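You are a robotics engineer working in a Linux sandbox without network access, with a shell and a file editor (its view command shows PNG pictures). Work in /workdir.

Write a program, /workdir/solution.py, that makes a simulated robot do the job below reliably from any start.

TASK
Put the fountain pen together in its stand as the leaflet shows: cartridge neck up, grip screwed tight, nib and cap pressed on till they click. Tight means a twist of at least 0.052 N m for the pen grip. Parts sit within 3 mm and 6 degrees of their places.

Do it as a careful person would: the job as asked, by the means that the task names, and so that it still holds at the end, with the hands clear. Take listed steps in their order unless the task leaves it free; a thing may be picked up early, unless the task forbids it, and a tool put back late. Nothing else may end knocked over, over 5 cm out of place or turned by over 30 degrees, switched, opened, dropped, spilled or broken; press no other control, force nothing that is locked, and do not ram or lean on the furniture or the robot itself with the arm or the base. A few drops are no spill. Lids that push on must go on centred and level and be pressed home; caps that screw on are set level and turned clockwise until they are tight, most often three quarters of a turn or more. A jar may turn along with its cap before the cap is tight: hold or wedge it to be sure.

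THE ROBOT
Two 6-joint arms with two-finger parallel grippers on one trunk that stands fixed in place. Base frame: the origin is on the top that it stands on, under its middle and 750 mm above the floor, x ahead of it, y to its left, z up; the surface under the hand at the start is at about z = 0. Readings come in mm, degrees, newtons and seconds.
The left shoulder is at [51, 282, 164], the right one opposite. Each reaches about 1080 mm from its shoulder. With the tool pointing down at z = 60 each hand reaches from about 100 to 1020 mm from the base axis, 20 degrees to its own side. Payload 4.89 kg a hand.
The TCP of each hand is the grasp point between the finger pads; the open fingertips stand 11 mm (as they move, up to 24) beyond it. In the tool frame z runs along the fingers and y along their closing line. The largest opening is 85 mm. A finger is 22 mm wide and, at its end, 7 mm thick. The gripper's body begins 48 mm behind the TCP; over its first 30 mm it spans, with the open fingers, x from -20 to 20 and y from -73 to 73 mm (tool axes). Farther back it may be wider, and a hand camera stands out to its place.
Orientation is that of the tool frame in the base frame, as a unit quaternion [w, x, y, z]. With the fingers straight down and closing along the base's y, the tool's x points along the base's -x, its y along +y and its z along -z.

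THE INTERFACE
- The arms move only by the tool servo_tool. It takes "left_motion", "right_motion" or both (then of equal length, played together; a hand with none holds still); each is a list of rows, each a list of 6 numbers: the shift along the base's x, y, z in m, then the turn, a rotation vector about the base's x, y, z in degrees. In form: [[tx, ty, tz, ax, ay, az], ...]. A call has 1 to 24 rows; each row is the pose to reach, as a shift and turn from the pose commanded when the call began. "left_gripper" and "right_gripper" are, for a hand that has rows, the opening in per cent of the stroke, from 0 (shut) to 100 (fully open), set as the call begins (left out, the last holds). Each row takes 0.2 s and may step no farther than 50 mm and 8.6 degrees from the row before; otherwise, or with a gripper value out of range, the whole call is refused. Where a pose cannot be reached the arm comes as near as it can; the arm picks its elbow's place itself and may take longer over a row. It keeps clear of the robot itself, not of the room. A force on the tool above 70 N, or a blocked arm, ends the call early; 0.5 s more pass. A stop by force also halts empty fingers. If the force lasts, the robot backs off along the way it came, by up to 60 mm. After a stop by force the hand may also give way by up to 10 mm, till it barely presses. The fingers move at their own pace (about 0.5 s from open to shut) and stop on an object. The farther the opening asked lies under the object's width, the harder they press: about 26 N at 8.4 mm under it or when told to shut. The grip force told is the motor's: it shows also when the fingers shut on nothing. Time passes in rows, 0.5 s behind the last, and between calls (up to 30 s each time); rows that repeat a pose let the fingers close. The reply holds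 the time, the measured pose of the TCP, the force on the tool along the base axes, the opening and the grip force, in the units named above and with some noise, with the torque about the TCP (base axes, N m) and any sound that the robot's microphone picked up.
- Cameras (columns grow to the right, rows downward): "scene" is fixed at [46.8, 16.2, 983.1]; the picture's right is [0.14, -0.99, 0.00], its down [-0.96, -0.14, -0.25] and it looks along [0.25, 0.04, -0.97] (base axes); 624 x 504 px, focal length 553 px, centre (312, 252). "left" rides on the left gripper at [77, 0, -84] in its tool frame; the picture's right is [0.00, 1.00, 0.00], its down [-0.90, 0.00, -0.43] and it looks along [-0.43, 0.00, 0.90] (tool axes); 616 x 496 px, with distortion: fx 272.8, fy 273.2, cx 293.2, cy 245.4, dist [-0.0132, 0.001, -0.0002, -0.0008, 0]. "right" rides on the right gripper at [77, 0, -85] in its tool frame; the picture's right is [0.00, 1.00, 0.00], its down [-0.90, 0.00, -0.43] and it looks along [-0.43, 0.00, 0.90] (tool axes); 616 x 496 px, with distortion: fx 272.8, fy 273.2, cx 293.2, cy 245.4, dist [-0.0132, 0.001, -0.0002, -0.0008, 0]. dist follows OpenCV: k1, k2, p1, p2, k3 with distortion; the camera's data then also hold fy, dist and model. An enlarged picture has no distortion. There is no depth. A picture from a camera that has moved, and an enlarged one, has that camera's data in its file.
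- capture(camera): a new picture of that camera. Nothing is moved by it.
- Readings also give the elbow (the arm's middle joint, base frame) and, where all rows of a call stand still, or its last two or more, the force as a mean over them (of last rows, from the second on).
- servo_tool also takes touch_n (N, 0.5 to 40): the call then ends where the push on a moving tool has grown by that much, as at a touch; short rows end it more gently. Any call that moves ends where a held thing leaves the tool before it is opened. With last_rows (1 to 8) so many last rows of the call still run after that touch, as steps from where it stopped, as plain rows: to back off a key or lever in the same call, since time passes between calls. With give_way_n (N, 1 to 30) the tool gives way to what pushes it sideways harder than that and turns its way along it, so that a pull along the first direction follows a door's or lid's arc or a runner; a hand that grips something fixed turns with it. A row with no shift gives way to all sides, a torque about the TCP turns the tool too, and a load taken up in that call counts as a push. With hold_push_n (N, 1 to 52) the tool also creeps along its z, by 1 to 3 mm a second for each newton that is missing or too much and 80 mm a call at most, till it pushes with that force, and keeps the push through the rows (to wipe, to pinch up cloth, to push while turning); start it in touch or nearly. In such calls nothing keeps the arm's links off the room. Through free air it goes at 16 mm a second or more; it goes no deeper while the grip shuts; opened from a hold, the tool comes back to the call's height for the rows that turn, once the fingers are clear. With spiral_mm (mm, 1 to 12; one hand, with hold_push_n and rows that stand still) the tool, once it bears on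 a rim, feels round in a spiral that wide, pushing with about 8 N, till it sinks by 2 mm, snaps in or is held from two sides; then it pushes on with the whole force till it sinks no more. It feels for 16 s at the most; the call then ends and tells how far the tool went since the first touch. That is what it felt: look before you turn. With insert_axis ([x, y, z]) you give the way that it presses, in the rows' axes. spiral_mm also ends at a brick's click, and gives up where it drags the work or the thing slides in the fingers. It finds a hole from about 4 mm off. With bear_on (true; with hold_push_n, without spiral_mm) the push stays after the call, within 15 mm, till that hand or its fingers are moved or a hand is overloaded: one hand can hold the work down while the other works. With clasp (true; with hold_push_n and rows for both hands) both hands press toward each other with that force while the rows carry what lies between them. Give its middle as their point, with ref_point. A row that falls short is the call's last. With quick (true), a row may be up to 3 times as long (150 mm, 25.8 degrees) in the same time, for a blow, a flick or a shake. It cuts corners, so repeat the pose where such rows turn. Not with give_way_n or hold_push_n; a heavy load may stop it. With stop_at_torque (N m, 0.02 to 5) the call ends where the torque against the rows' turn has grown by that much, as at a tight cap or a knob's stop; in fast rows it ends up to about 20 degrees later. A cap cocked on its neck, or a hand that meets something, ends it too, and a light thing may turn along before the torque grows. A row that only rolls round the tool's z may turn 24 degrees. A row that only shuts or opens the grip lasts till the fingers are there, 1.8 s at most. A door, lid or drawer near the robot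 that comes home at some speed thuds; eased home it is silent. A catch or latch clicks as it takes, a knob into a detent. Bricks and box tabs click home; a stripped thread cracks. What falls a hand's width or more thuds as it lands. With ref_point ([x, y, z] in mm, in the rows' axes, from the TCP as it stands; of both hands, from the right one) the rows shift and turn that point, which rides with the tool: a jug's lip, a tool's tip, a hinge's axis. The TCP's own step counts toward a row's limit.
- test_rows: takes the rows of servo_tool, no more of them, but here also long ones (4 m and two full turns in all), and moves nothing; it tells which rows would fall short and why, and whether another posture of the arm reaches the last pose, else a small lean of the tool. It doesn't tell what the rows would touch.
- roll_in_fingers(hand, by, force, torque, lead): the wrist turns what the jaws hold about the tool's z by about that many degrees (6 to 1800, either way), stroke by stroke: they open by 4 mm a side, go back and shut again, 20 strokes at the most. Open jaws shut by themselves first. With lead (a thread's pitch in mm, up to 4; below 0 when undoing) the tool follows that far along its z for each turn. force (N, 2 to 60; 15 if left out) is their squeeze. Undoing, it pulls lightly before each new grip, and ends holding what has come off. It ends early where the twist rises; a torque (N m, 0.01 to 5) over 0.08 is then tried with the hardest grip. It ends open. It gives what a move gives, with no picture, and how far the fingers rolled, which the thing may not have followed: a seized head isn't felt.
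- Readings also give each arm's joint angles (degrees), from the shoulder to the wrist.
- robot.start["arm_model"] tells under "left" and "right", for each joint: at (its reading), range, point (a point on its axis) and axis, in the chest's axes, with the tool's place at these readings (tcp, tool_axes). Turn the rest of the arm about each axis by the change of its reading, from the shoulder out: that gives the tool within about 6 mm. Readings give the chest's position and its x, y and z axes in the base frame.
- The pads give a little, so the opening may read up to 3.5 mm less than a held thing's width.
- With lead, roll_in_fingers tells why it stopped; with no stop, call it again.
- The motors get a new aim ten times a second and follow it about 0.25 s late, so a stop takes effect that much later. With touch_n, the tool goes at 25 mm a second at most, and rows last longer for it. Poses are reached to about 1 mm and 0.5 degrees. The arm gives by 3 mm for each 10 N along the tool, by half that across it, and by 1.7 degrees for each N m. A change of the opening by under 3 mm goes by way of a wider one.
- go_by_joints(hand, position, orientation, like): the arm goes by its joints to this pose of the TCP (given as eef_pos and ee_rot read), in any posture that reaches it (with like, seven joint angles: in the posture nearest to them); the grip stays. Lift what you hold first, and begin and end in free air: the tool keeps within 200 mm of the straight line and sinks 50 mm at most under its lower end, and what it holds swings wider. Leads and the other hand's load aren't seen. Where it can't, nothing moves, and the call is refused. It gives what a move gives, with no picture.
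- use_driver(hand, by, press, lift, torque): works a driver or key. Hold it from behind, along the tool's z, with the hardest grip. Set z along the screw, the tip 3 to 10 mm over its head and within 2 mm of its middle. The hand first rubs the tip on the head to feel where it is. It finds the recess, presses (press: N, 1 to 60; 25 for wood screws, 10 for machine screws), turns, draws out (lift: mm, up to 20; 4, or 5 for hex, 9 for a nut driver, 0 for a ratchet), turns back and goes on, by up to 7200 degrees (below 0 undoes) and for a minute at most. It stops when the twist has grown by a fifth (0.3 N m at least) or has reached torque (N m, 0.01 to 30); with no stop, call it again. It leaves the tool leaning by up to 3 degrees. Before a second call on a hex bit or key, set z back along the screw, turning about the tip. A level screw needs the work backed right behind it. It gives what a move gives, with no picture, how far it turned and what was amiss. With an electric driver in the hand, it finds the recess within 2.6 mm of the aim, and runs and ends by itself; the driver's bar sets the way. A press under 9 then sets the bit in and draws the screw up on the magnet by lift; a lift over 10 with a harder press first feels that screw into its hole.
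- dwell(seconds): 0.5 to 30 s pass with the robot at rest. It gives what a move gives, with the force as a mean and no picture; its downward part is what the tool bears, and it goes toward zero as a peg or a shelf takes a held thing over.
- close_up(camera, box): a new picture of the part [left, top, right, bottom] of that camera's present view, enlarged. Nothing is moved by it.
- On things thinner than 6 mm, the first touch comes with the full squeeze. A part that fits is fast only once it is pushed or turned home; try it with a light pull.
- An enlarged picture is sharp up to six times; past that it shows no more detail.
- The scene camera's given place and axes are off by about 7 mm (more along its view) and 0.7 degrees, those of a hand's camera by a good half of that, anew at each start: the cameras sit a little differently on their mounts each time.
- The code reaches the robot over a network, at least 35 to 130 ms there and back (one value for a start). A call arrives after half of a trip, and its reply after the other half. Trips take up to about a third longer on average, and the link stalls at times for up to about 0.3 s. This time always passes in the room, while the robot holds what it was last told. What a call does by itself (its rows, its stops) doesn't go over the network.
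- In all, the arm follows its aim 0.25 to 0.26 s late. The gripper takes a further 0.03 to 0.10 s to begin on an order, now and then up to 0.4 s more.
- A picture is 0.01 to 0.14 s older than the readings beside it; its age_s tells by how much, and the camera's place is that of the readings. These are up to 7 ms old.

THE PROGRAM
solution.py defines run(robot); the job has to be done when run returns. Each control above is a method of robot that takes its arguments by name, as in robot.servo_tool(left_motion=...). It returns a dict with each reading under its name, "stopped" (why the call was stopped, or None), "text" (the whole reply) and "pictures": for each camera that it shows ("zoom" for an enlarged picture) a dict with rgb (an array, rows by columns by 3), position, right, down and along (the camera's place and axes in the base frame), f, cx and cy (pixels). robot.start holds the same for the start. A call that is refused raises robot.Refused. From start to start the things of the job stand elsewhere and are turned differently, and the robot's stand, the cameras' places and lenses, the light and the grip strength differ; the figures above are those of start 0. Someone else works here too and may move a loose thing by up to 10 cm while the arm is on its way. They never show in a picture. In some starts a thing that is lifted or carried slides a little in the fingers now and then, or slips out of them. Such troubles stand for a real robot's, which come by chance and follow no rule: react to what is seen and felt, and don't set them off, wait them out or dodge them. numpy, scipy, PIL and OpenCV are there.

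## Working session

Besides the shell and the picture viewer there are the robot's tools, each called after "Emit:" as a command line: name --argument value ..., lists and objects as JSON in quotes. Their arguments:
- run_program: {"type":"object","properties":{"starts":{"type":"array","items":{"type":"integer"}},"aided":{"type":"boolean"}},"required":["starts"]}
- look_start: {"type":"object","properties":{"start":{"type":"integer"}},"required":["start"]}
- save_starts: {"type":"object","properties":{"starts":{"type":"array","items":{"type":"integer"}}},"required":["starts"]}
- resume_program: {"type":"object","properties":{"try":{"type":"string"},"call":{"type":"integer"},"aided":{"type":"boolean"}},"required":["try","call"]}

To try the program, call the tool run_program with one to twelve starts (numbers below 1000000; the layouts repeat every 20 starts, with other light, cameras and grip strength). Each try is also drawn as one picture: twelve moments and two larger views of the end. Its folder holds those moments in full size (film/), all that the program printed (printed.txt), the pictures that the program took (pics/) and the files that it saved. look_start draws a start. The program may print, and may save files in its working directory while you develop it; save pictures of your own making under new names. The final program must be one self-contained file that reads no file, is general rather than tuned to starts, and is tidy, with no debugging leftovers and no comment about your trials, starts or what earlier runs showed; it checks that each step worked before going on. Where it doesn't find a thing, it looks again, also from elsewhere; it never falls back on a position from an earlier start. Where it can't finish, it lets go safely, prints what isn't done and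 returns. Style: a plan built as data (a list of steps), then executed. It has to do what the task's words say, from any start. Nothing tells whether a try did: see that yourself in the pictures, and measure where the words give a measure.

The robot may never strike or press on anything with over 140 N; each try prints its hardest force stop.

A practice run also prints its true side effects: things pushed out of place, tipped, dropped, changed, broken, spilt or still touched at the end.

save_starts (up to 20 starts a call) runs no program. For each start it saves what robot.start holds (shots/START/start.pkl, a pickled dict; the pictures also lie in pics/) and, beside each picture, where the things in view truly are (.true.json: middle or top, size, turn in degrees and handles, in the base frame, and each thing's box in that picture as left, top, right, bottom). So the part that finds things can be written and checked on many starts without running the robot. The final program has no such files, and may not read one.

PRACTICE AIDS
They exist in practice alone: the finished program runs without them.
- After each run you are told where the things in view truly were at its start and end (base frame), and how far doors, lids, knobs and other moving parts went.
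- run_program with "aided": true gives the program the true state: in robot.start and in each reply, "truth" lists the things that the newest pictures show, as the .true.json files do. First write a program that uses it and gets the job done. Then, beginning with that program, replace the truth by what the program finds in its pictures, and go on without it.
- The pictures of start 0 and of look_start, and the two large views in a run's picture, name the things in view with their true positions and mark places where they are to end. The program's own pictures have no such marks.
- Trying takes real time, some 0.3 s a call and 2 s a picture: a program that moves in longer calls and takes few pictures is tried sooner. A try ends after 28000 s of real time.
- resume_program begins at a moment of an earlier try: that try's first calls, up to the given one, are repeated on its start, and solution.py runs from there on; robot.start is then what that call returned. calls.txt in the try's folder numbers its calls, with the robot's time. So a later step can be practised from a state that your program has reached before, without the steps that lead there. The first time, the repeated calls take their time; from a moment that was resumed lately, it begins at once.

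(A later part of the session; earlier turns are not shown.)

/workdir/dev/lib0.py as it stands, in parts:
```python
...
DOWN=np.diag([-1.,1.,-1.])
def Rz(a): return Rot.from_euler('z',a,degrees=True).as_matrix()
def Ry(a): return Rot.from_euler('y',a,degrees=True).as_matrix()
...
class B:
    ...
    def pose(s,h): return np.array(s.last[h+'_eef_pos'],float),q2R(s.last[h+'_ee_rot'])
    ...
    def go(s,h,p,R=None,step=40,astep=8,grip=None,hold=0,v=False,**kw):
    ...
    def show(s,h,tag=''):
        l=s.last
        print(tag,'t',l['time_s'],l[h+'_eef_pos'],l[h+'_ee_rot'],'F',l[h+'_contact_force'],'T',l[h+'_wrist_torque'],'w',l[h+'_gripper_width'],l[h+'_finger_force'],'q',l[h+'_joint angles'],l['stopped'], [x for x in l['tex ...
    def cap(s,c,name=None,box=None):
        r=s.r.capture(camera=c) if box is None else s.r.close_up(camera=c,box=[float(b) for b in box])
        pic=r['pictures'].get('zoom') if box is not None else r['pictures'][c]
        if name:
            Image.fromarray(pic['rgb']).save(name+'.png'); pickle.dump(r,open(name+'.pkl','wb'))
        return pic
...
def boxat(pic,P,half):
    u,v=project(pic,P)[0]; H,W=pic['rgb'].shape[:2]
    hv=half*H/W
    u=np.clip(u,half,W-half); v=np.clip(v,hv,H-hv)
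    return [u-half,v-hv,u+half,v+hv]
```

View /workdir/pics/a.png

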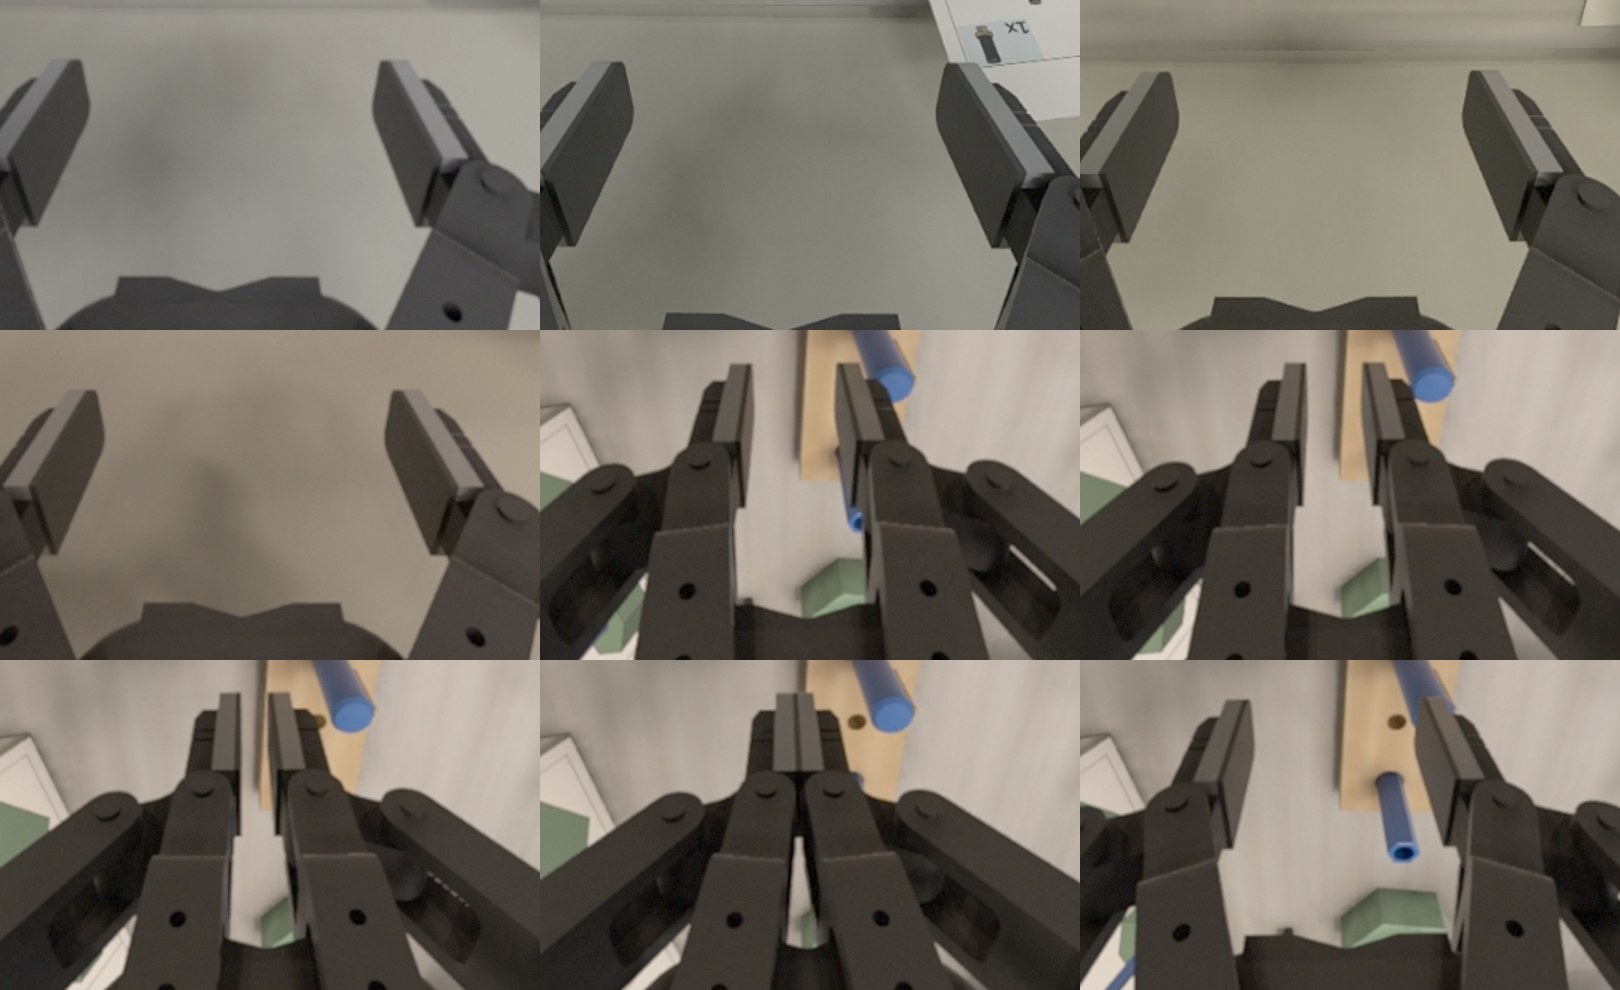

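```bash
cd /workdir; cat >> dev/lib0.py <<'EOF'
CAM=np.array([77.,0,-84]); 
def aim(P,yaw,dist,pitch=0):
    """tool pose (down, turned by yaw) whose camera sees P, pitch degrees off vertical toward the fingers"""
    R=Rz(yaw)@DOWN
    d=np.array([-np.sin(np.radians(pitch)),0,np.cos(np.radians(pitch))])
    return np.asarray(P,float)-R@(CAM+dist*d),R
def zoom(b,h,P,mm,name,store):
    p,R=b.pose(h); c=p+R@CAM
    pic=dict(position=c,right=R@[0,1,0],down=R@[-.902,0,-.431],along=R@[-.431,0,.902],f=272.8,cx=293.2,cy=245.4,rgb=np.zeros((496,616,1)))
    half=min(300,max(50,mm*272.8/((np.asarray(P)-c)@pic['along'])))
    z=b.cap(h,None,boxat(pic,P,half))
    store.append(dict(name=name,hand=h,pic=z,p=p,R=R,q=b.last[h+'_joint angles']))
EOF
cat > dev/e3.py <<'EOF'
def run(robot):
    b=B(robot); S=[]
    h='left'; P=np.array([245,182,30.])
    b.go(h,[499,256,340]); b.go(h,[300,200,340])
    for yaw,dist,pitch in [(0,250,0),(0,170,0),(0,170,15),(45,170,10),(90,170,10),(90,250,20),(135,200,10),(170,170,10),(90,170,-10),(0,200,-10),(-45,170,10),(-90,170,10),(-120,220,10),(-45,150,20)]:
        p,R=aim(P,yaw,dist,pitch); b.go(h,p,R,hold=2); zoom(b,h,P,65,'stand',S); b.show(h)
    b.go(h,[280,200,150],DOWN); b.go(h,[280,400,350],DOWN)
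    h='right'; P=np.array([261,-82,20.])
    b.go(h,[330,-140,315])
    for yaw,dist,pitch in [(0,250,0),(0,200,20),(45,220,10),(90,250,10),(130,220,10),(0,220,-10),(-45,220,10),(-90,250,10),(-170,220,10)]:
        p,R=aim(P,yaw,dist,pitch); b.go(h,p,R,hold=2); zoom(b,h,P,135,'rack',S); b.show(h)
    b.go(h,[300,-82,200],Rz(-90)@DOWN); b.go(h,[300,-82,200],DOWN)
    # side views of the parts: tool leaning so that the camera looks nearly level
    for n,P in dict(barrel=[264,8,50],cap=[260,-82,50],cart=[260,-127,55],nib=[258,-172,33]).items():
        R=Ry(-35)@DOWN; d=np.array([-.431*.9,0,.92]); p=np.array(P)-R@(CAM+190*d)
        b.go(h,p+[0,0,0],R,hold=2); b.show(h); zoom(b,h,P,45 if n!='nib' else 20,'side_'+n,S)
    pickle.dump(S,open('S.pkl','wb'))
EOF
cat dev/lib0.py dev/e3.py > solution.py; python3 - <<'EOF'
exec(open('/workdir/dev/lib0.py').read())
R=Ry(-35)@DOWN; d=np.array([-.431*.9,0,.92]); P=np.array([258,-172,33]); p=np.array(P)-R@(CAM+190*d); print(p,p+R@CAM,R@[0,0,1],p+R@[0,0,-242])
EOF
```

```text
[ 208.62164217 -172.          109.27123428] [  97.36651411 -172.          133.91462041] [ 0.57357644  0.         -0.81915204] [  69.81614458 -172.          307.506029  ]
```

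Emit:
run_program --starts '[0]'

```text
start 0: the program ran to its end; ended at 73 s after 61 calls; force stops 0; side effects: none; picture: runs/004_start0/film.png
truly, at the start (base frame, mm): pen stand middle [245.0, 182.0, 15.0], turned -38.0 degrees; pen barrel middle [264.0, 8.0, 38.0], turned -92.0 degrees; ink cartridge middle [260.0, -127.0, 41.0], turned -92.0 degrees; pen grip middle [337.0, 194.0, 19.0], turned -5.0 degrees; pen nib middle [258.0, -172.0, 28.0], turned -92.0 degrees; pen cap middle [260.0, -82.0, 51.0], turned -92.0 degrees; fountain pen leaflet middle [500.0, 205.0, 133.0], turned -81.0 degrees; pen parts rack middle [261.0, -82.0, 17.0], turned -92.0 degrees
truly, at the end (base frame, mm): pen stand middle [245.0, 182.0, 15.0], turned -38.0 degrees; pen barrel middle [264.0, 8.0, 38.0], turned -92.0 degrees; ink cartridge middle [260.0, -127.0, 41.0], turned -92.0 degrees; pen grip middle [337.0, 194.0, 19.0], turned -5.0 degrees; pen nib middle [258.0, -172.0, 28.0], turned -92.0 degrees; pen cap middle [260.0, -82.0, 51.0], turned -92.0 degrees; pen parts rack middle [261.0, -82.0, 17.0], turned -92.0 degrees; fountain pen leaflet middle [500.0, 205.0, 133.0], turned -81.0 degrees
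.2, 0.2, -0.7] T [0.02, 0.0, -0.03] w 85.5 0.2 q [42.9, -7.8, 0.0, 121.9, 114.2, 89.8, -47.2] None ["right joints allow a turn about the tool's z of: [220.0, -120.0]"]
 t 50.3 [235.9, -52.5, 153.1] [0.002, 0.906, -0.423, -0.001] F [0.0, 1.0, 0.3] T [0.0, 0.02, 0.0] w 85.5 0.1 q [45.2, -7.8, 0.0, 126.7, 118.8, 90.0, -84.8] None ["right joints allow a turn about the tool's z of: [260.0, -90.0]"]
 t 54.8 [376.1, -81.8, 153.1] [-0.002, -0.001, 1.0, 0.001] F [0.1, -0.5, -0.2] T [0.0, -0.03, -0.02] w 85.5 0.2 q [30.0, 0.3, 0.0, 119.2, 119.5, 89.8, 29.9] None ["right joints allow a turn about the tool's z of: [140.0, -200.0]"]
 t 57.1 [289.1, -109.8, 153.4] [0.0, 0.383, 0.924, 0.0] F [0.4, 1.2, -0.8] T [0.01, 0.01, 0.0] w 85.5 0.1 q [33.2, -11.4, 0.0, 129.6, 118.2, 90.0, 78.3] None ["right joints allow a turn about the tool's z of: [90.0, -250.0]"]
 t 59.4 [260.8, -115.4, 183.0] [-0.001, 0.707, 0.707, -0.001] F [-0.4, 0.7, -0.9] T [-0.02, -0.04, 0.02] w 85.5 0.1 q [35.0, -17.0, 0.0, 128.8, 111.7, 89.9, 125.0] None ["right joints allow a turn about the tool's z of: [50.0, -300.0]"]
  short/stopped right [222.79201878 -88.73709797 152.65770566] [ 239.7 -101.8  164.8] None
 t 61.5 [239.7, -101.8, 164.8] [-0.003, 0.929, 0.369, 0.0] F [0.2, 0.1, 0.3] T [-0.02, 0.0, -0.02] w 85.5 0.0 q [38.8, -15.8, 0.0, 130.9, 115.1, 89.7, 175.5] None ['right hand out of reach, approached as far as the arm can: row 7 (row 7: joint 6 at its end (1 is at the shoulder); short by 8.0 mm and 10.0 degrees)', "right joints allow a turn about the tool's z of: [0.0, -350.0]"]
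 t 68.5 [214.6, 8.7, 127.0] [0.302, -0.003, 0.953, 0.002] F [0.0, 0.1, -0.5] T [0.0, -0.01, -0.02] w 85.5 0.0 q [69.7, 5.6, 0.0, 131.3, 150.9, 122.6, 65.3] None ["right joints allow a turn about the tool's z of: [110.0, -240.0]"]
 t 70.2 [211.7, -81.4, 128.8] [0.302, -0.002, 0.953, 0.0] F [0.4, 0.5, -0.6] T [-0.01, 0.01, -0.02] w 85.5 0.1 q [64.6, -6.8, 0.0, 144.1, 154.1, 121.4, 59.7] None ["right joints allow a turn about the tool's z of: [110.0, -230.0]"]
 t 71.7 [211.6, -126.7, 132.7] [0.302, -0.002, 0.953, 0.0] F [-0.6, -0.4, 0.1] T [0.01, 0.03, -0.01] w 85.5 0.0 q [60.4, -15.2, 0.0, 150.0, 154.0, 120.0, 55.0] None ["right joints allow a turn about the tool's z of: [120.0, -230.0]"]
 t 73.2 [208.6, -172.0, 110.9] [0.302, -0.001, 0.953, -0.001] F [-0.9, -0.8, -0.7] T [0.04, -0.01, -0.03] w 85.5 0.1 q [55.2, -20.1, 0.0, 158.1, 159.9, 118.2, 49.5] None ["right joints allow a turn about the tool's z of: [120.0, -220.0]"]
```

```bash
cd /workdir; cat runs/004*/printed.txt | cut -c1-200 | grep -v "None \[" | head; python3 - <<'EOF'
import pickle,numpy as np
from PIL import Image
S=pickle.load(open('runs/004_start0/S.pkl','rb'))
ims=[np.array(Image.fromarray(s['pic']['rgb']).resize((205,166))) for s in S if not s['name'].startswith('side')]
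ims+=[ims[0]*0]*(24-len(ims))
Image.fromarray(np.vstack([np.hstack(ims[j*8:j*8+8]) for j in range(3)])).save('pics/a.png')
ims=[s['pic']['rgb'] for s in S if s['name'].startswith('side')]
Image.fromarray(np.vstack([np.hstack(ims[j*2:j*2+2]) for j in range(2)])).save('pics/b.png')
for s in S:
    p=s['pic']; R=s['R']
    print(s['name'],np.round(R.T@(p['position']-s['p']),2),np.round(R.T@p['along'],4),np.round(R.T@p['right'],4))
EOF
```

```text
  short/stopped left [322. 182. 116.] [321.1 183.9 118.2] None
  short/stopped left [245.         173.49496417 180.9231552 ] [245.7 170.7 179. ] None
  short/stopped left [198.2415152  190.24478245 113.41731801] [208.2 204.3 130.2] None
  short/stopped right [222.79201878 -88.73709797 152.65770566] [ 239.7 -101.8  164.8] None
stand [ 77.8  -0.2 -84.3] [-0.4308  0.      0.9024] [4.e-04 1.e+00 2.e-04]
stand [ 77.5  -0.6 -84.4] [-0.431   0.      0.9024] [6.e-04 1.e+00 2.e-04]
stand [ 77.5  -0.6 -84.7] [-4.311e-01  1.000e-04  9.023e-01] [6.e-04 1.e+00 2.e-04]
stand [ 77.42  -0.18 -84.84] [-0.4306  0.0011  0.9025] [ 1.3e-03  1.0e+00 -5.0e-04]
stand [ 77.46   0.96 -84.72] [-0.4307 -0.0012  0.9025] [-1.5e-03  1.0e+00  4.0e-04]
stand [ 77.24   0.7  -84.48] [-4.317e-01  2.000e-04  9.021e-01] [1.3e-03 1.0e+00 3.0e-04]
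stand [ 76.49   1.02 -84.54] [-0.43   -0.0017  0.9028] [2.0e-04 1.0e+00 1.9e-03]
stand [ 76.54   0.65 -84.74] [-0.4292 -0.0015  0.9033] [-5.0e-04  1.0e+00  1.4e-03]
stand [ 77.1    0.38 -84.5 ] [-4.309e-01 -3.000e-04  9.024e-01] [8.e-04 1.e+00 8.e-04]
stand [ 77.37  -0.62 -84.55] [-4.314e-01  5.000e-04  9.020e-01] [1.3e-03 1.0e+00 1.0e-04]
stand [ 77.06  -0.63 -84.63] [-4.305e-01 -2.000e-04  9.026e-01] [-3.e-04  1.e+00  0.e+00]
stand [ 76.58  -0.68 -84.37] [-0.431   0.0013  0.9023] [ 8.0e-04  1.0e+00 -1.1e-03]
stand [ 76.43  -0.34 -84.32] [-0.4298  0.0023  0.9029] [ 0.0013  1.     -0.0019]
stand [ 77.06  -0.77 -84.43] [-4.306e-01  8.000e-04  9.025e-01] [-0.0019  1.     -0.0019]
rack [ 76.3   1.  -83.7] [-4.304e-01  6.000e-04  9.026e-01] [ 3.e-04  1.e+00 -5.e-04]
rack [ 76.3   0.8 -84. ] [-4.307e-01  3.000e-04  9.025e-01] [ 1.e-04  1.e+00 -3.e-04]
rack [ 75.93   0.48 -83.64] [-4.312e-01 -1.000e-04  9.022e-01] [7.e-04 1.e+00 4.e-04]
rack [ 76.06  -0.48 -84.12] [-4.310e-01  1.000e-04  9.023e-01] [-5.e-04  1.e+00 -3.e-04]
rack [ 76.15  -0.54 -83.91] [-0.4305 -0.0018  0.9027] [0.001  1.     0.0024]
rack [ 76.43   0.82 -83.79] [-4.309e-01  4.000e-04  9.024e-01] [-2.e-04  1.e+00 -6.e-04]
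rack [ 77.29   0.88 -83.7 ] [-4.312e-01  2.000e-04  9.022e-01] [4.e-04 1.e+00 0.e+00]
rack [ 77.8    0.46 -83.6 ] [-4.299e-01  6.000e-04  9.029e-01] [-6.e-04  1.e+00 -8.e-04]
rack [ 77.57  -0.61 -83.73] [-4.308e-01  2.000e-04  9.025e-01] [-4.e-04  1.e+00 -3.e-04]
side_barrel [ 76.96   1.42 -83.82] [-4.303e-01 -3.000e-04  9.027e-01] [1.e-04 1.e+00 4.e-04]
side_cap [ 77.05   1.   -83.89] [-0.4309 -0.0011  0.9025] [-5.e-04  1.e+00  1.e-03]
side_cart [ 76.69   1.09 -83.52] [-0.4304 -0.0011  0.9025] [-5.0e-04  1.0e+00  1.1e-03]
side_nib [ 77.04   0.48 -84.25] [-0.4303  0.0015  0.9027] [ 7.0e-04  1.0e+00 -1.3e-03]
```

View /workdir/pics/a.png

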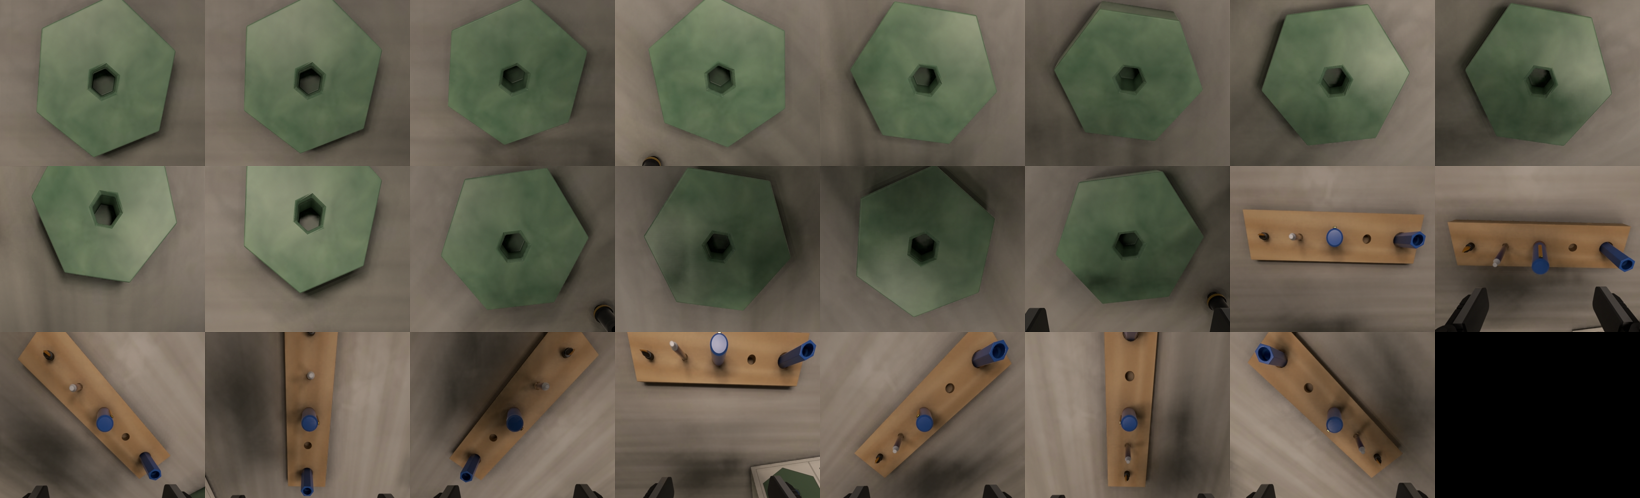

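View /workdir/pics/b.png

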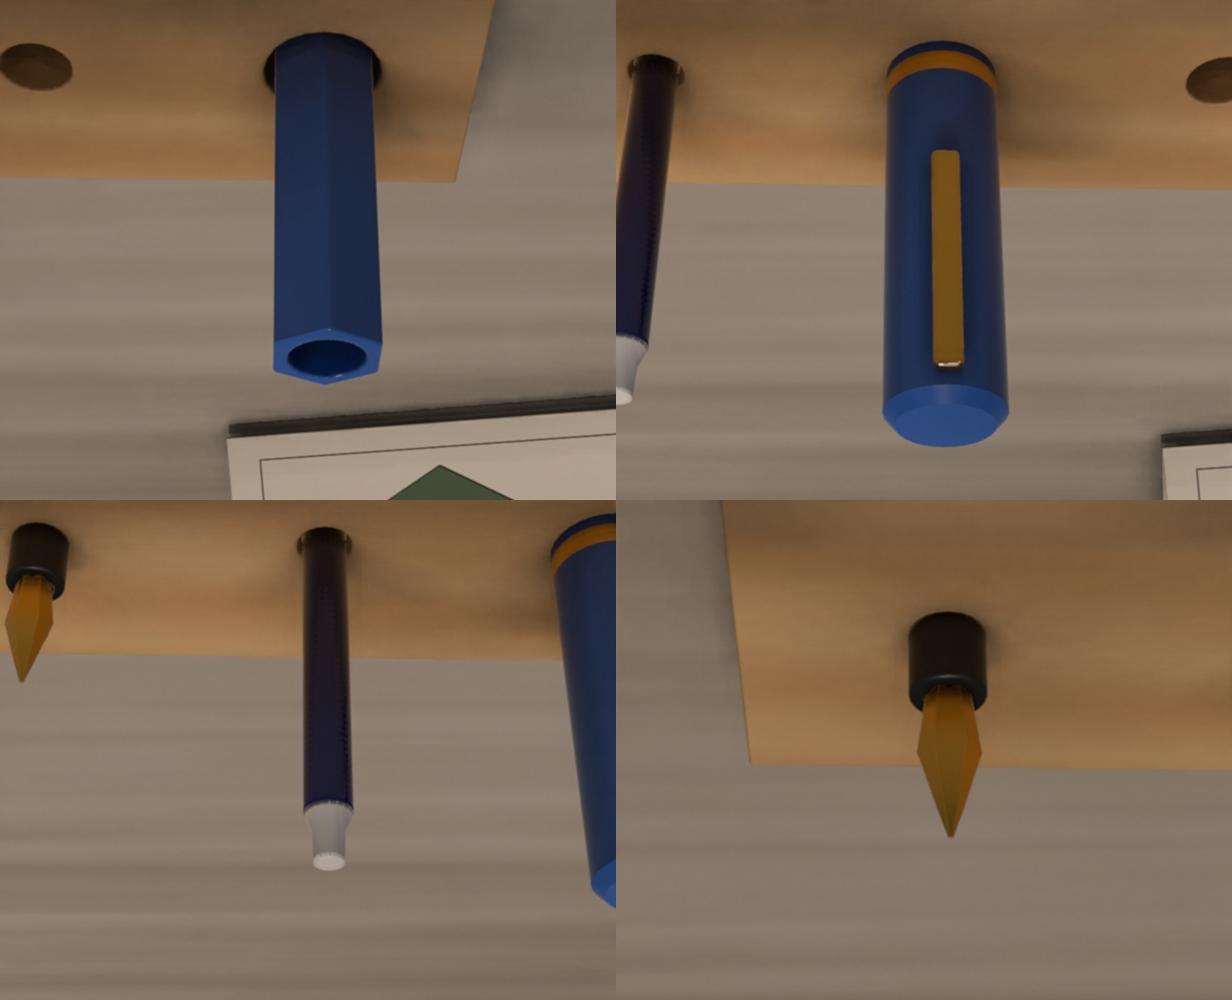

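```bash
cd /workdir; cat > dev/cal_test.py <<'EOF'
import pickle,numpy as np,cv2,sys
from scipy.optimize import least_squares
from scipy.ndimage import map_coordinates
exec(open('dev/lib0.py').read())
S=pickle.load(open('runs/004_start0/S.pkl','rb'))
C0=np.array([[0,1,0],[-.9024,0,-.4308],[-.4308,0,.9024]]).T
C0=Rot.from_matrix(C0).as_matrix()
def cam(s,x,src):
    p=s['pic']
    Rg=Rot.from_matrix(np.c_[p['right'],p['down'],p['along']]).as_matrix()
    if src=='tool': Rt=s['R']; c=s['p']+Rt@CAM
    elif src=='cam': Rt=Rg@C0.T; c=p['position']
    elif src=='mix': Rt=Rg@C0.T; c=s['p']+Rt@CAM
    elif src=='mix2': Rt=s['R']; c=p['position']
    return c+Rt@x[:3], Rt@C0@Rot.from_rotvec(x[3:6],degrees=True).as_matrix()
def proj(s,x,src,P,fs=1):
    c,R=cam(s,x,src); q=(P-c)@R; p=s['pic']
    return np.c_[p['cx']-.5+fs*p['f']*q[:,0]/q[:,2],p['cy']-.5+fs*p['f']*q[:,1]/q[:,2]]
def corners(s,kind):
    im=cv2.GaussianBlur(s['pic']['rgb'].astype(np.float32),(0,0),1)+3
    L=np.log(im)
    return L[...,1]-L[...,0] if kind=='stand' else L[...,0]-L[...,2]
def model(kind,o,size):
    if kind=='stand':
        a=np.radians(o[2]+30+60*np.arange(7)); V=np.c_[np.cos(a),np.sin(a)]*size/np.cos(np.pi/6)+o[:2]; z=30
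    else:
        V=(np.array([[115,30],[-115,30],[-115,-30],[115,-30],[115,30]])+np.array([[1,1],[-1,1],[-1,-1],[1,-1],[1,1]])*(size-42))@Rz(o[2])[:2,:2].T+o[:2]; z=20
    P=[];T=[]
    for a,b in zip(V[:-1],V[1:]):
        n=20 if kind=='stand' else int(np.linalg.norm(b-a)/3 if abs(np.linalg.norm(b-a)-60)>10 else 20)
        n=20 if n<30 else 70
        t=np.linspace(.1,.9,n)[:,None]; P.append(a+(b-a)*t); T.append(np.repeat([(b-a)/np.linalg.norm(b-a)],n,0))
    P=np.vstack(P);T=np.vstack(T); return np.c_[P,np.full(len(P),z)],np.c_[T,np.zeros(len(P))]
for kind,o0 in [('stand',[245,182,-38]),('rack',[261,-82,-92])]:
  V=[s for s in S if s['name']==kind]; F=[corners(s,kind) for s in V]
  for src,free in [('tool',0),('cam',0),('mix',0),('mix2',0),('cam',1)]:
    x=np.r_[np.zeros(6),o0,42,1.]
    for L in [35,15,6,5]:
        obs=[]
        P,T=model(kind,x[6:9],x[9]); N=np.c_[T[:,1],-T[:,0],T[:,2]]
        for s,f in zip(V,F):
            c,_=cam(s,x,src); u=proj(s,x,src,P,x[10]); t=proj(s,x,src,P+T,x[10])-u; t/=np.linalg.norm(t,axis=1)[:,None]; n=np.c_[t[:,1],-t[:,0]]
            n*=np.sign(np.sum(n*(proj(s,x,src,P+N,x[10])-u),1))[:,None]
            k=np.arange(-L,L+.1,.5); g=u[:,None]+k[None,:,None]*n[:,None]
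            pr=map_coordinates(f,[g[...,1],g[...,0]],order=1,cval=np.nan); d=-(pr[:,2:]-pr[:,:-2])
            ok=np.isfinite(d).all(1)&(np.sum((c-P)*N,1)<-2); d=np.nan_to_num(d); j=np.clip(d.argmax(1),1,d.shape[1]-2); i=np.arange(len(j))
            a,b,c_=d[i,j-1],d[i,j],d[i,j+1]; off=k[j+1]+.25*(a-c_)/np.minimum(a-2*b+c_,-1e-9)
            ok&=(b>.01)&(abs(off)<L); obs.append((ok,u+off[:,None]*n,n))
        def res(y,each=False):
            P,_=model(kind,y[6:9],y[9]); r=[np.sum((proj(s,y,src,P,y[10])-u)*n,1)[ok] for s,(ok,u,n) in zip(V,obs)]
            return r if each else np.r_[np.concatenate(r),(y[10]-1)*(0 if free else 1e5)]
        x=least_squares(res,x,loss='soft_l1',f_scale=1,x_scale=np.r_[np.ones(10),.01]).x
    r=res(x,True); print(kind,src,np.round(x,3),'\n   rms px',np.round([1.48*np.median(abs(a)) for a in r],2))
EOF
python3 dev/cal_test.py
```

```text
stand tool [-1.74000e+00 -2.82500e+00 -4.04400e+00  2.94000e-01  5.15000e-01
 -2.16000e-01  2.44485e+02  1.81923e+02 -3.78510e+01  4.19940e+01
  1.00000e+00] 
   rms px [0.8  0.69 1.06 0.86 1.46 1.22 0.95 0.58 0.6  0.69 0.44 0.65 0.97 0.5 ]
stand cam [-1.38700e+00 -2.15000e+00 -3.49500e+00  2.01000e-01  2.72000e-01
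 -7.70000e-02  2.44017e+02  1.81591e+02 -3.80760e+01  4.20130e+01
  1.00000e+00] 
   rms px [0.36 0.64 0.75 0.22 0.8  0.4  0.54 0.6  0.6  0.41 0.43 0.87 0.9  0.38]
stand mix [-1.79900e+00 -2.83100e+00 -4.01600e+00  2.98000e-01  4.90000e-01
 -1.11000e-01  2.44582e+02  1.81946e+02 -3.79400e+01  4.19920e+01
  1.00000e+00] 
   rms px [0.57 0.78 0.82 1.28 0.97 0.74 1.06 0.6  0.38 0.52 0.5  0.57 0.47 0.42]
stand mix2 [-1.22200e+00 -2.24600e+00 -3.50800e+00  1.82000e-01  3.28000e-01
 -1.63000e-01  2.43846e+02  1.81544e+02 -3.79940e+01  4.20140e+01
  1.00000e+00] 
   rms px [0.53 0.5  0.81 0.8  0.8  0.8  1.27 0.75 0.49 0.37 0.67 1.05 1.06 0.38]
stand cam [-1.38400e+00 -2.15100e+00 -3.51200e+00  2.02000e-01  2.73000e-01
 -7.70000e-02  2.44017e+02  1.81591e+02 -3.80760e+01  4.20130e+01
  1.00000e+00] 
   rms px [0.36 0.64 0.75 0.22 0.8  0.39 0.54 0.6  0.6  0.41 0.43 0.87 0.91 0.38]
rack tool [-2.74200e+00 -3.90600e+00 -3.44700e+00  7.80000e-02  1.97000e-01
  7.44000e-01  2.61379e+02 -8.19810e+01 -9.19880e+01  4.26620e+01
  1.00000e+00] 
   rms px [0.53 0.48 0.54 0.54 0.5  0.85 0.54 0.52 0.4 ]
rack cam [-2.21500e+00 -3.54400e+00 -3.59700e+00  5.00000e-03  1.33000e-01
  6.59000e-01  2.61785e+02 -8.10040e+01 -9.19360e+01  4.26640e+01
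  1.00000e+00] 
   rms px [0.46 0.6  0.5  0.61 0.32 0.85 0.53 0.36 0.26]
rack mix [-2.81600e+00 -3.17400e+00 -3.44200e+00  7.90000e-02  3.00000e-02
  7.27000e-01  2.61446e+02 -8.19430e+01 -9.20370e+01  4.26540e+01
  1.00000e+00] 
   rms px [0.54 0.52 0.49 0.29 0.29 0.65 0.6  0.33 0.29]
rack mix2 [-2.09200e+00 -4.54500e+00 -3.61600e+00  9.00000e-03  3.51000e-01
  7.20000e-01  2.61681e+02 -8.10490e+01 -9.18930e+01  4.26600e+01
  1.00000e+00] 
   rms px [0.83 0.55 0.51 1.03 0.89 1.09 1.19 0.29 0.4 ]Traceback (most recent call last):
  File "/workdir/dev/cal_test.py", line 52, in <module>
    x=least_squares(res,x,loss='soft_l1',f_scale=1,x_scale=np.r_[np.ones(10),.01]).x
      ~~~~~~~~~~~~~^^^^^^^^^^^^^^^^^^^^^^^^^^^^^^^^^^^^^^^^^^^^^^^^^^^^^^^^^^^^^^^
    return func(*args, **kwargs)
    result = trf(vector_fun.fun, vector_fun.jac, x0, f0, J0, lb, ub, ftol, xtol,
                 gtol, max_nfev, x_scale, loss_function, tr_solver,
                 tr_options.copy(), verbose, callback=callback_wrapped)
    return trf_no_bounds(
        fun, jac, x0, f0, J0, ftol, xtol, gtol, max_nfev, x_scale,
        loss_function, tr_solver, tr_options, verbose, callback=callback)
    f_new = fun(x_new)
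    self._update_fun()
    ~~~~~~~~~~~~~~~~^^
    self.f = self.fun_wrapped(xp_copy(self.x))
             ~~~~~~~~~~~~~~~~^^^^^^^^^^^^^^^^^
    return np.atleast_1d(self.fun(x))
                         ~~~~~~~~^^^
    return self.f(x, *self.args, **self.kwargs)
           ~~~~~~^^^^^^^^^^^^^^^^^^^^^^^^^^^^^^
  File "/workdir/dev/cal_test.py", line 50, in res
    P,_=model(kind,y[6:9],y[9]); r=[np.sum((proj(s,y,src,P,y[10])-u)*n,1)[ok] for s,(ok,u,n) in zip(V,obs)]
                                            ~~~~~~~~~~~~~~~~~~~~~^~
ValueError: operands could not be broadcast together with shapes (280,2) (180,2) 
```

```bash
cd /workdir; cat >> dev/lib0.py <<'EOF'
def settle(b,h,p,R=None,tol=.3,n=6):
    p=np.asarray(p,float); b.go(h,p,R,hold=1)
    for i in range(n):
        e=p-b.pose(h)[0]
        if np.linalg.norm(e[:2])<tol and abs(e[2])<.8: break
        b.go(h,b.cmd[h][0]+e*.8)
    print('   settle',i,np.round(p-b.pose(h)[0],2))
def brief(b,h,tag):
    l=b.last
    print(tag,'t',l['time_s'],l[h+'_eef_pos'],'F',l[h+'_contact_force'],'T',l[h+'_wrist_torque'],'w',l[h+'_gripper_width'],l[h+'_finger_force'],l['stopped'], [x for x in l['text'].split('\n') if not x.startswith(('left_','right_','chest','time_s')) and 'joints allow' not in x])
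def truth(b,h):
    r=b.r.capture(camera=h)
    print('   truth',[(t['name'],t['centre'],t['yaw'],t['tilt'],t['foot_top_z']) for t in r.get('truth',[]) if 'leaf' not in t['name'] and 'rack' not in t['name'] and np.hypot(t['centre'][0]-b.pose(h)[0][0],t['centre'][1]-b.pose(h)[0][1])<30])
EOF
cat > dev/e4.py <<'EOF'
def run(robot):
    b=B(robot); S=[]; h='left'
    b.go('right',[400,-300,400]); b.go('right',[350,-700,450],Rz(-40)@DOWN)
    b.go(h,[499,256,340]); b.go(h,[300,100,340])
    rack=lambda s:np.array([261.4,-82])+s*np.array([np.cos(np.radians(-92)),np.sin(np.radians(-92))])
    st=np.array([244.5,181.9])
    def pick(name,xy,z,bottom,opening):
        R=Rz(-2)@DOWN
        b.go(h,[*xy,150],R,grip=opening); settle(b,h,[*xy,z+35]); zoom(b,h,[*xy,z-20],40,name+'_hover',S)
        settle(b,h,[*xy,z]); brief(b,h,name+' at'); zoom(b,h,[*xy,z-20],40,name+'_at',S)
        b.go(h,b.cmd[h][0],grip=0,hold=4); brief(b,h,name+' shut'); zoom(b,h,[*xy,z-20],40,name+'_shut',S)
        b.go(h,b.cmd[h][0]+[0,0,20],step=5); brief(b,h,name+' lift')
        b.go(h,[*xy,z-bottom+125],step=25); brief(b,h,name+' up'); truth(b,h)
        b.go(h,[*st,z-bottom+125],Rz(-8)@DOWN); zoom(b,h,b.pose(h)[0]-[0,0,(z-bottom)/2+5],40,name+'_held',S)
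    def creep(name,n,dz,limit):
        for i in range(n):
            b.go(h,b.cmd[h][0]+[0,0,-dz],hold=2); brief(b,h,name+' down')
            if abs(b.last[h+'_contact_force'][2])>limit: break
    def leave(name,z,opening):
        b.go(h,b.cmd[h][0],grip=opening,hold=3); brief(b,h,name+' open'); b.go(h,[*st,z]); b.go(h,b.cmd[h][0],hold=1); truth(b,h); zoom(b,h,[*st,z-60],40,name+'_done',S)
    try:
        pick('barrel',rack(-90),74,5,38)
        settle(b,h,[*st,69+33]); zoom(b,h,[*st,35],30,'barrel_over',S)
        b.go(h,b.cmd[h][0]+[0,0,-35],step=4,touch_n=5); brief(b,h,'barrel touch'); truth(b,h)
        leave('barrel',130,38)
        pick('cart',rack(45),88,5,25)
        settle(b,h,[*st,83+76]); zoom(b,h,[*st,75],30,'cart_over',S)
        b.go(h,[*st,100],step=4,touch_n=4); brief(b,h,'cart touch'); truth(b,h)
        leave('cart',140,25)
        pick('grip',[337,194],41,0,38)
        settle(b,h,[*st,41+86]); zoom(b,h,[*st,85],30,'grip_over',S)
        b.go(h,[*st,100],step=2,touch_n=4); brief(b,h,'grip touch'); truth(b,h); zoom(b,h,[*st,75],30,'grip_touch',S)
    finally:
        pickle.dump(S,open('S.pkl','wb'))
EOF
cat dev/lib0.py dev/e4.py > solution.py
```

```text
(no output)
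```

Emit:
run_program --starts '[0]' --aided true

```text
start 0: the program ran to its end; ended at 100 s after 108 calls; force stops 0; side effects: fp section is still touched; picture: runs/005_start0/film.png
truly, at the start (base frame, mm): pen stand middle [245.0, 182.0, 15.0], turned -38.0 degrees; pen barrel middle [264.0, 8.0, 38.0], turned -92.0 degrees; ink cartridge middle [260.0, -127.0, 41.0], turned -92.0 degrees; pen grip middle [337.0, 194.0, 19.0], turned -5.0 degrees; pen nib middle [258.0, -172.0, 28.0], turned -92.0 degrees; pen cap middle [260.0, -82.0, 51.0], turned -92.0 degrees; fountain pen leaflet middle [500.0, 205.0, 133.0], turned -81.0 degrees; pen parts rack middle [261.0, -82.0, 17.0], turned -92.0 degrees
truly, at the end (base frame, mm): pen stand middle [244.0, 182.0, 15.0], turned -38.0 degrees; pen barrel middle [244.0, 182.0, 38.0], turned -98.0 degrees; pen grip middle [245.0, 182.0, 86.0], turned -11.0 degrees; pen nib middle [258.0, -172.0, 28.0], turned -92.0 degrees; pen cap middle [260.0, -82.0, 51.0], turned -92.0 degrees; fountain pen leaflet middle [500.0, 205.0, 133.0], turned -81.0 degrees; pen parts rack middle [261.0, -82.0, 17.0], turned -92.0 degrees
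 [5.0, 71.0]), ('ink cartridge', [244.0, 182.0, 45.0], -98.0, 0, [9.0, 81.0])]
   settle 5 [-0.2 -0.1 -1. ]
   settle 0 [-0.1  0.1  0.1]
grip at t 83.8 [337.1, 193.9, 40.9] F [-0.2, 0.8, -0.3] T [-0.01, 0.01, -0.02] w 31.9 0.1 None []
grip shut t 85.7 [337.0, 193.9, 41.1] F [0.4, -0.8, 1.4] T [0.0, 0.02, -0.02] w 12.0 25.8 None []
grip lift t 87.3 [337.3, 195.0, 61.8] F [-0.1, -0.7, -0.4] T [0.01, -0.04, 0.01] w 12.0 26.1 None []
grip up t 89.1 [336.9, 193.9, 165.7] F [0.5, 0.3, -0.1] T [0.01, 0.01, 0.03] w 12.0 26.0 None []
   truth [('pen grip', [337.0, 194.0, 143.0], -5.0, 0, [125.0, 162.0])]
   settle 5 [ 0.3  0.4 -0.4]
time_s: 99.6
left_eef_pos: [244.6, 181.8, 108.2]
left_ee_rot: [-0.003, 0.067, 0.998, -0.002]
left_contact_force: [0.5, 0.6, 1.4]
left_wrist_torque: [0.01, -0.01, 0.02]
left_gripper_width: 12.0
left_finger_force: 26.4
left_joint angles: [25.6, -22.6, 0.0, 144.3, 121.4, 89.8, 17.9]
left_elbow: [-90.3, 484.6, 555.2]
right_eef_pos: [350.1, -699.8, 450.1]
right_ee_rot: [0.001, 0.344, 0.939, 0.0]
right_contact_force: [1.0, -0.1, -0.5]
right_wrist_torque: [0.0, 0.02, 0.0]
right_gripper_width: 85.5
right_finger_force: 0.1
right_joint angles: [-63.4, -13.0, 0.0, 86.0, 73.2, 90.0, -23.2]
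right_elbow: [26.4, -332.9, 578.0]
left joints allow a turn about the tool's z of: [190.0, -150.0]
chest position: [0.2, -0.1, 164.1]
chest axes: [[1.0, 0.0, 0.0], [0.0, 1.0, 0.0], [0.0, 0.0, 1.0]]
stopped in row 13 (left hand): the force on the tool changed by as much as was asked; the commanded pose now lies on the row's line, as far along as the tool got
  short/stopped left [np.float64(244.5), np.float64(181.9), 100] [244.6 181.8 108.2] stopped in row 13 (left hand): the force on the tool changed by as much as was asked; the commanded pose now lies on the row's line, as far along as the tool got
grip touch t 99.6 [244.6, 181.8, 108.2] F [0.5, 0.6, 1.4] T [0.01, -0.01, 0.02] w 12.0 26.4 stopped in row 13 (left hand): the force on the tool changed by as much as was asked; the commanded pose now lies on the row's line, as far along as the tool got ["stopped in row 13 (left hand): the force on the tool changed by as much as was asked; the commanded pose now lies on the row's line, as far along as the tool got"]
   truth [('pen stand', [244.0, 182.0, 15.0], -38.0, 0, [0.0, 30.0]), ('pen barrel', [244.0, 182.0, 38.0], -98.0, 0, [5.0, 71.0]), ('ink cartridge', [244.0, 182.0, 45.0], -98.0, 0, [9.0, 81.0]), ('pen grip', [245.0, 182.0, 86.0], -11.0, 0, [67.0, 104.0])]
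```

```bash
cd /workdir; cat runs/005*/printed.txt | cut -c1-330; cat > dev/showS.py <<'EOF'
import pickle,numpy as np,sys,cv2
from PIL import Image
S=pickle.load(open(sys.argv[1]+'/S.pkl','rb')); cols=int(sys.argv[2]); k=float(sys.argv[3]); pat=sys.argv[4:]
ims=[]
for s in S:
    if pat and not any(p in s['name'] for p in pat): continue
    a=cv2.resize(s['pic']['rgb'],None,fx=k,fy=k,interpolation=cv2.INTER_AREA); a=(255*(a/255.)**0.75).astype(np.uint8); cv2.putText(a,s['name'],(3,14),0,.5,(255,255,0),1); ims.append(a)
ims+=[ims[0]*0]*(-len(ims)%cols)
Image.fromarray(np.vstack([np.hstack(ims[j:j+cols]) for j in range(0,len(ims),cols)])).save('pics/a.png')
EOF
python3 dev/showS.py runs/005_start0 4 0.6 _at _held _over _done _touch
```

```text
   settle 5 [0.54 0.15 0.3 ]
   settle 5 [ 0.04 -0.65  0.5 ]
barrel at t 22.3 [264.5, 8.6, 73.5] F [-0.3, 0.4, -0.4] T [-0.02, 0.0, -0.01] w 32.3 0.1 None []
barrel shut t 24.6 [264.4, 8.6, 73.6] F [0.2, 0.0, -0.2] T [0.0, -0.01, 0.03] w 14.9 26.0 None []
barrel lift t 26.1 [264.4, 8.5, 93.7] F [0.3, -0.6, -0.3] T [0.04, -0.03, -0.02] w 14.9 26.0 None []
barrel up t 27.7 [264.0, 8.3, 195.0] F [-0.1, -0.4, -0.2] T [-0.01, 0.0, 0.01] w 14.9 25.8 None []
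   truth [('pen barrel', [264.0, 8.0, 159.0], -92.0, 0, [126.0, 192.0])]
   settle 3 [-0.2  0.  -0.2]
time_s: 36.2
left_eef_pos: [244.7, 182.2, 71.5]
left_ee_rot: [0.002, 0.071, 0.997, -0.001]
left_contact_force: [-0.8, -0.4, 0.7]
left_wrist_torque: [0.02, 0.0, -0.01]
left_gripper_width: 14.9
left_finger_force: 26.4
left_joint angles: [25.7, -17.5, 0.0, 148.3, 131.0, 90.0, 17.6]
left_elbow: [-58.7, 472.6, 567.4]
right_eef_pos: [350.1, -699.8, 450.1]
right_ee_rot: [0.001, 0.344, 0.939, 0.0]
right_contact_force: [-0.1, -0.1, 0.3]
right_wrist_torque: [-0.01, -0.02, 0.02]
right_gripper_width: 85.5
right_finger_force: 0.2
right_joint angles: [-63.4, -13.0, 0.0, 86.0, 73.2, 90.0, -23.2]
right_elbow: [26.4, -332.9, 578.0]
left joints allow a turn about the tool's z of: [190.0, -150.0]
chest position: [0.2, -0.1, 164.1]
chest axes: [[1.0, 0.0, 0.0], [0.0, 1.0, 0.0], [0.0, 0.0, 1.0]]
stopped in row 9 (left hand): the force on the tool changed by as much as was asked; the commanded pose now lies on the row's line, as far along as the tool got
  short/stopped left [245.14 182.38  68.44] [244.7 182.2  71.5] stopped in row 9 (left hand): the force on the tool changed by as much as was asked; the commanded pose now lies on the row's line, as far along as the tool got
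barrel touch t 36.2 [244.7, 182.2, 71.5] F [-0.8, -0.4, 0.7] T [0.02, 0.0, -0.01] w 14.9 26.4 stopped in row 9 (left hand): the force on the tool changed by as much as was asked; the commanded pose now lies on the row's line, as far along as the tool got ["stopped in row 9 (left hand): the force on the tool changed by as much as
   truth [('pen stand', [244.0, 182.0, 15.0], -38.0, 0, [0.0, 30.0]), ('pen barrel', [244.0, 182.0, 38.0], -98.0, 0, [5.0, 71.0])]
barrel open t 37.9 [244.7, 182.2, 71.5] F [-0.2, 0.3, 0.0] T [-0.02, 0.02, -0.01] w 32.4 0.0 None []
   truth [('pen stand', [244.0, 182.0, 15.0], -38.0, 0, [0.0, 30.0]), ('pen barrel', [244.0, 182.0, 38.0], -98.0, 0, [5.0, 71.0])]
   settle 5 [-0.47  0.43  0.2 ]
   settle 5 [ 0.13 -0.37  1.1 ]
cart at t 54.4 [259.7, -126.6, 86.9] F [-0.3, 0.9, 0.2] T [0.0, 0.0, 0.0] w 21.4 0.2 None []
cart shut t 56.3 [259.7, -126.6, 87.1] F [0.2, -0.5, 0.5] T [-0.02, 0.0, 0.0] w 7.2 25.7 None []
cart lift t 57.8 [259.7, -127.3, 108.1] F [0.2, -0.2, 0.0] T [0.06, -0.02, -0.02] w 7.2 25.7 None []
cart up t 59.4 [259.6, -126.8, 206.0] F [-0.4, 0.6, -1.4] T [0.02, -0.01, -0.02] w 7.2 25.6 None []
   truth [('ink cartridge', [259.0, -127.0, 160.0], -92.0, 0, [124.0, 196.0])]
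   settle 5 [ 0.7 -0.2 -0.2]
cart touch t 71.7 [244.0, 182.4, 100.9] F [0.0, -0.6, -0.1] T [0.0, -0.01, 0.01] w 7.2 25.8 None []
   truth [('pen stand', [244.0, 182.0, 15.0], -38.0, 0, [0.0, 30.0]), ('pen barrel', [244.0, 182.0, 38.0], -98.0, 0, [5.0, 71.0]), ('ink cartridge', [244.0, 182.0, 54.0], -98.0, 0, [18.0, 90.0])]
cart open t 73.4 [243.9, 182.4, 100.5] F [-0.2, 1.2, -0.1] T [-0.01, -0.02, -0.01] w 20.8 0.0 None []
   truth [('pen stand', [244.0, 182.0, 15.0], -38.0, 0, [0.0, 30.0]), ('pen barrel', [244.0, 182.0, 38.0], -98.0, 0, [5.0, 71.0]), ('ink cartridge', [244.0, 182.0, 45.0], -98.0, 0, [9.0, 81.0])]
   settle 5 [-0.2 -0.1 -1. ]
   settle 0 [-0.1  0.1  0.1]
grip at t 83.8 [337.1, 193.9, 40.9] F [-0.2, 0.8, -0.3] T [-0.01, 0.01, -0.02] w 31.9 0.1 None []
grip shut t 85.7 [337.0, 193.9, 41.1] F [0.4, -0.8, 1.4] T [0.0, 0.02, -0.02] w 12.0 25.8 None []
grip lift t 87.3 [337.3, 195.0, 61.8] F [-0.1, -0.7, -0.4] T [0.01, -0.04, 0.01] w 12.0 26.1 None []
grip up t 89.1 [336.9, 193.9, 165.7] F [0.5, 0.3, -0.1] T [0.01, 0.01, 0.03] w 12.0 26.0 None []
   truth [('pen grip', [337.0, 194.0, 143.0], -5.0, 0, [125.0, 162.0])]
   settle 5 [ 0.3  0.4 -0.4]
time_s: 99.6
left_eef_pos: [244.6, 181.8, 108.2]
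left_ee_rot: [-0.003, 0.067, 0.998, -0.002]
left_contact_force: [0.5, 0.6, 1.4]
left_wrist_torque: [0.01, -0.01, 0.02]
left_gripper_width: 12.0
left_finger_force: 26.4
left_joint angles: [25.6, -22.6, 0.0, 144.3, 121.4, 89.8, 17.9]
left_elbow: [-90.3, 484.6, 555.2]
right_eef_pos: [350.1, -699.8, 450.1]
right_ee_rot: [0.001, 0.344, 0.939, 0.0]
right_contact_force: [1.0, -0.1, -0.5]
right_wrist_torque: [0.0, 0.02, 0.0]
right_gripper_width: 85.5
right_finger_force: 0.1
right_joint angles: [-63.4, -13.0, 0.0, 86.0, 73.2, 90.0, -23.2]
right_elbow: [26.4, -332.9, 578.0]
left joints allow a turn about the tool's z of: [190.0, -150.0]
chest position: [0.2, -0.1, 164.1]
chest axes: [[1.0, 0.0, 0.0], [0.0, 1.0, 0.0], [0.0, 0.0, 1.0]]
stopped in row 13 (left hand): the force on the tool changed by as much as was asked; the commanded pose now lies on the row's line, as far along as the tool got
  short/stopped left [np.float64(244.5), np.float64(181.9), 100] [244.6 181.8 108.2] stopped in row 13 (left hand): the force on the tool changed by as much as was asked; the commanded pose now lies on the row's line, as far along as the tool got
grip touch t 99.6 [244.6, 181.8, 108.2] F [0.5, 0.6, 1.4] T [0.01, -0.01, 0.02] w 12.0 26.4 stopped in row 13 (left hand): the force on the tool changed by as much as was asked; the commanded pose now lies on the row's line, as far along as the tool got ["stopped in row 13 (left hand): the force on the tool changed by as much as
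   truth [('pen stand', [244.0, 182.0, 15.0], -38.0, 0, [0.0, 30.0]), ('pen barrel', [244.0, 182.0, 38.0], -98.0, 0, [5.0, 71.0]), ('ink cartridge', [244.0, 182.0, 45.0], -98.0, 0, [9.0, 81.0]), ('pen grip', [245.0, 182.0, 86.0], -11.0, 0, [67.0, 104.0])]
```

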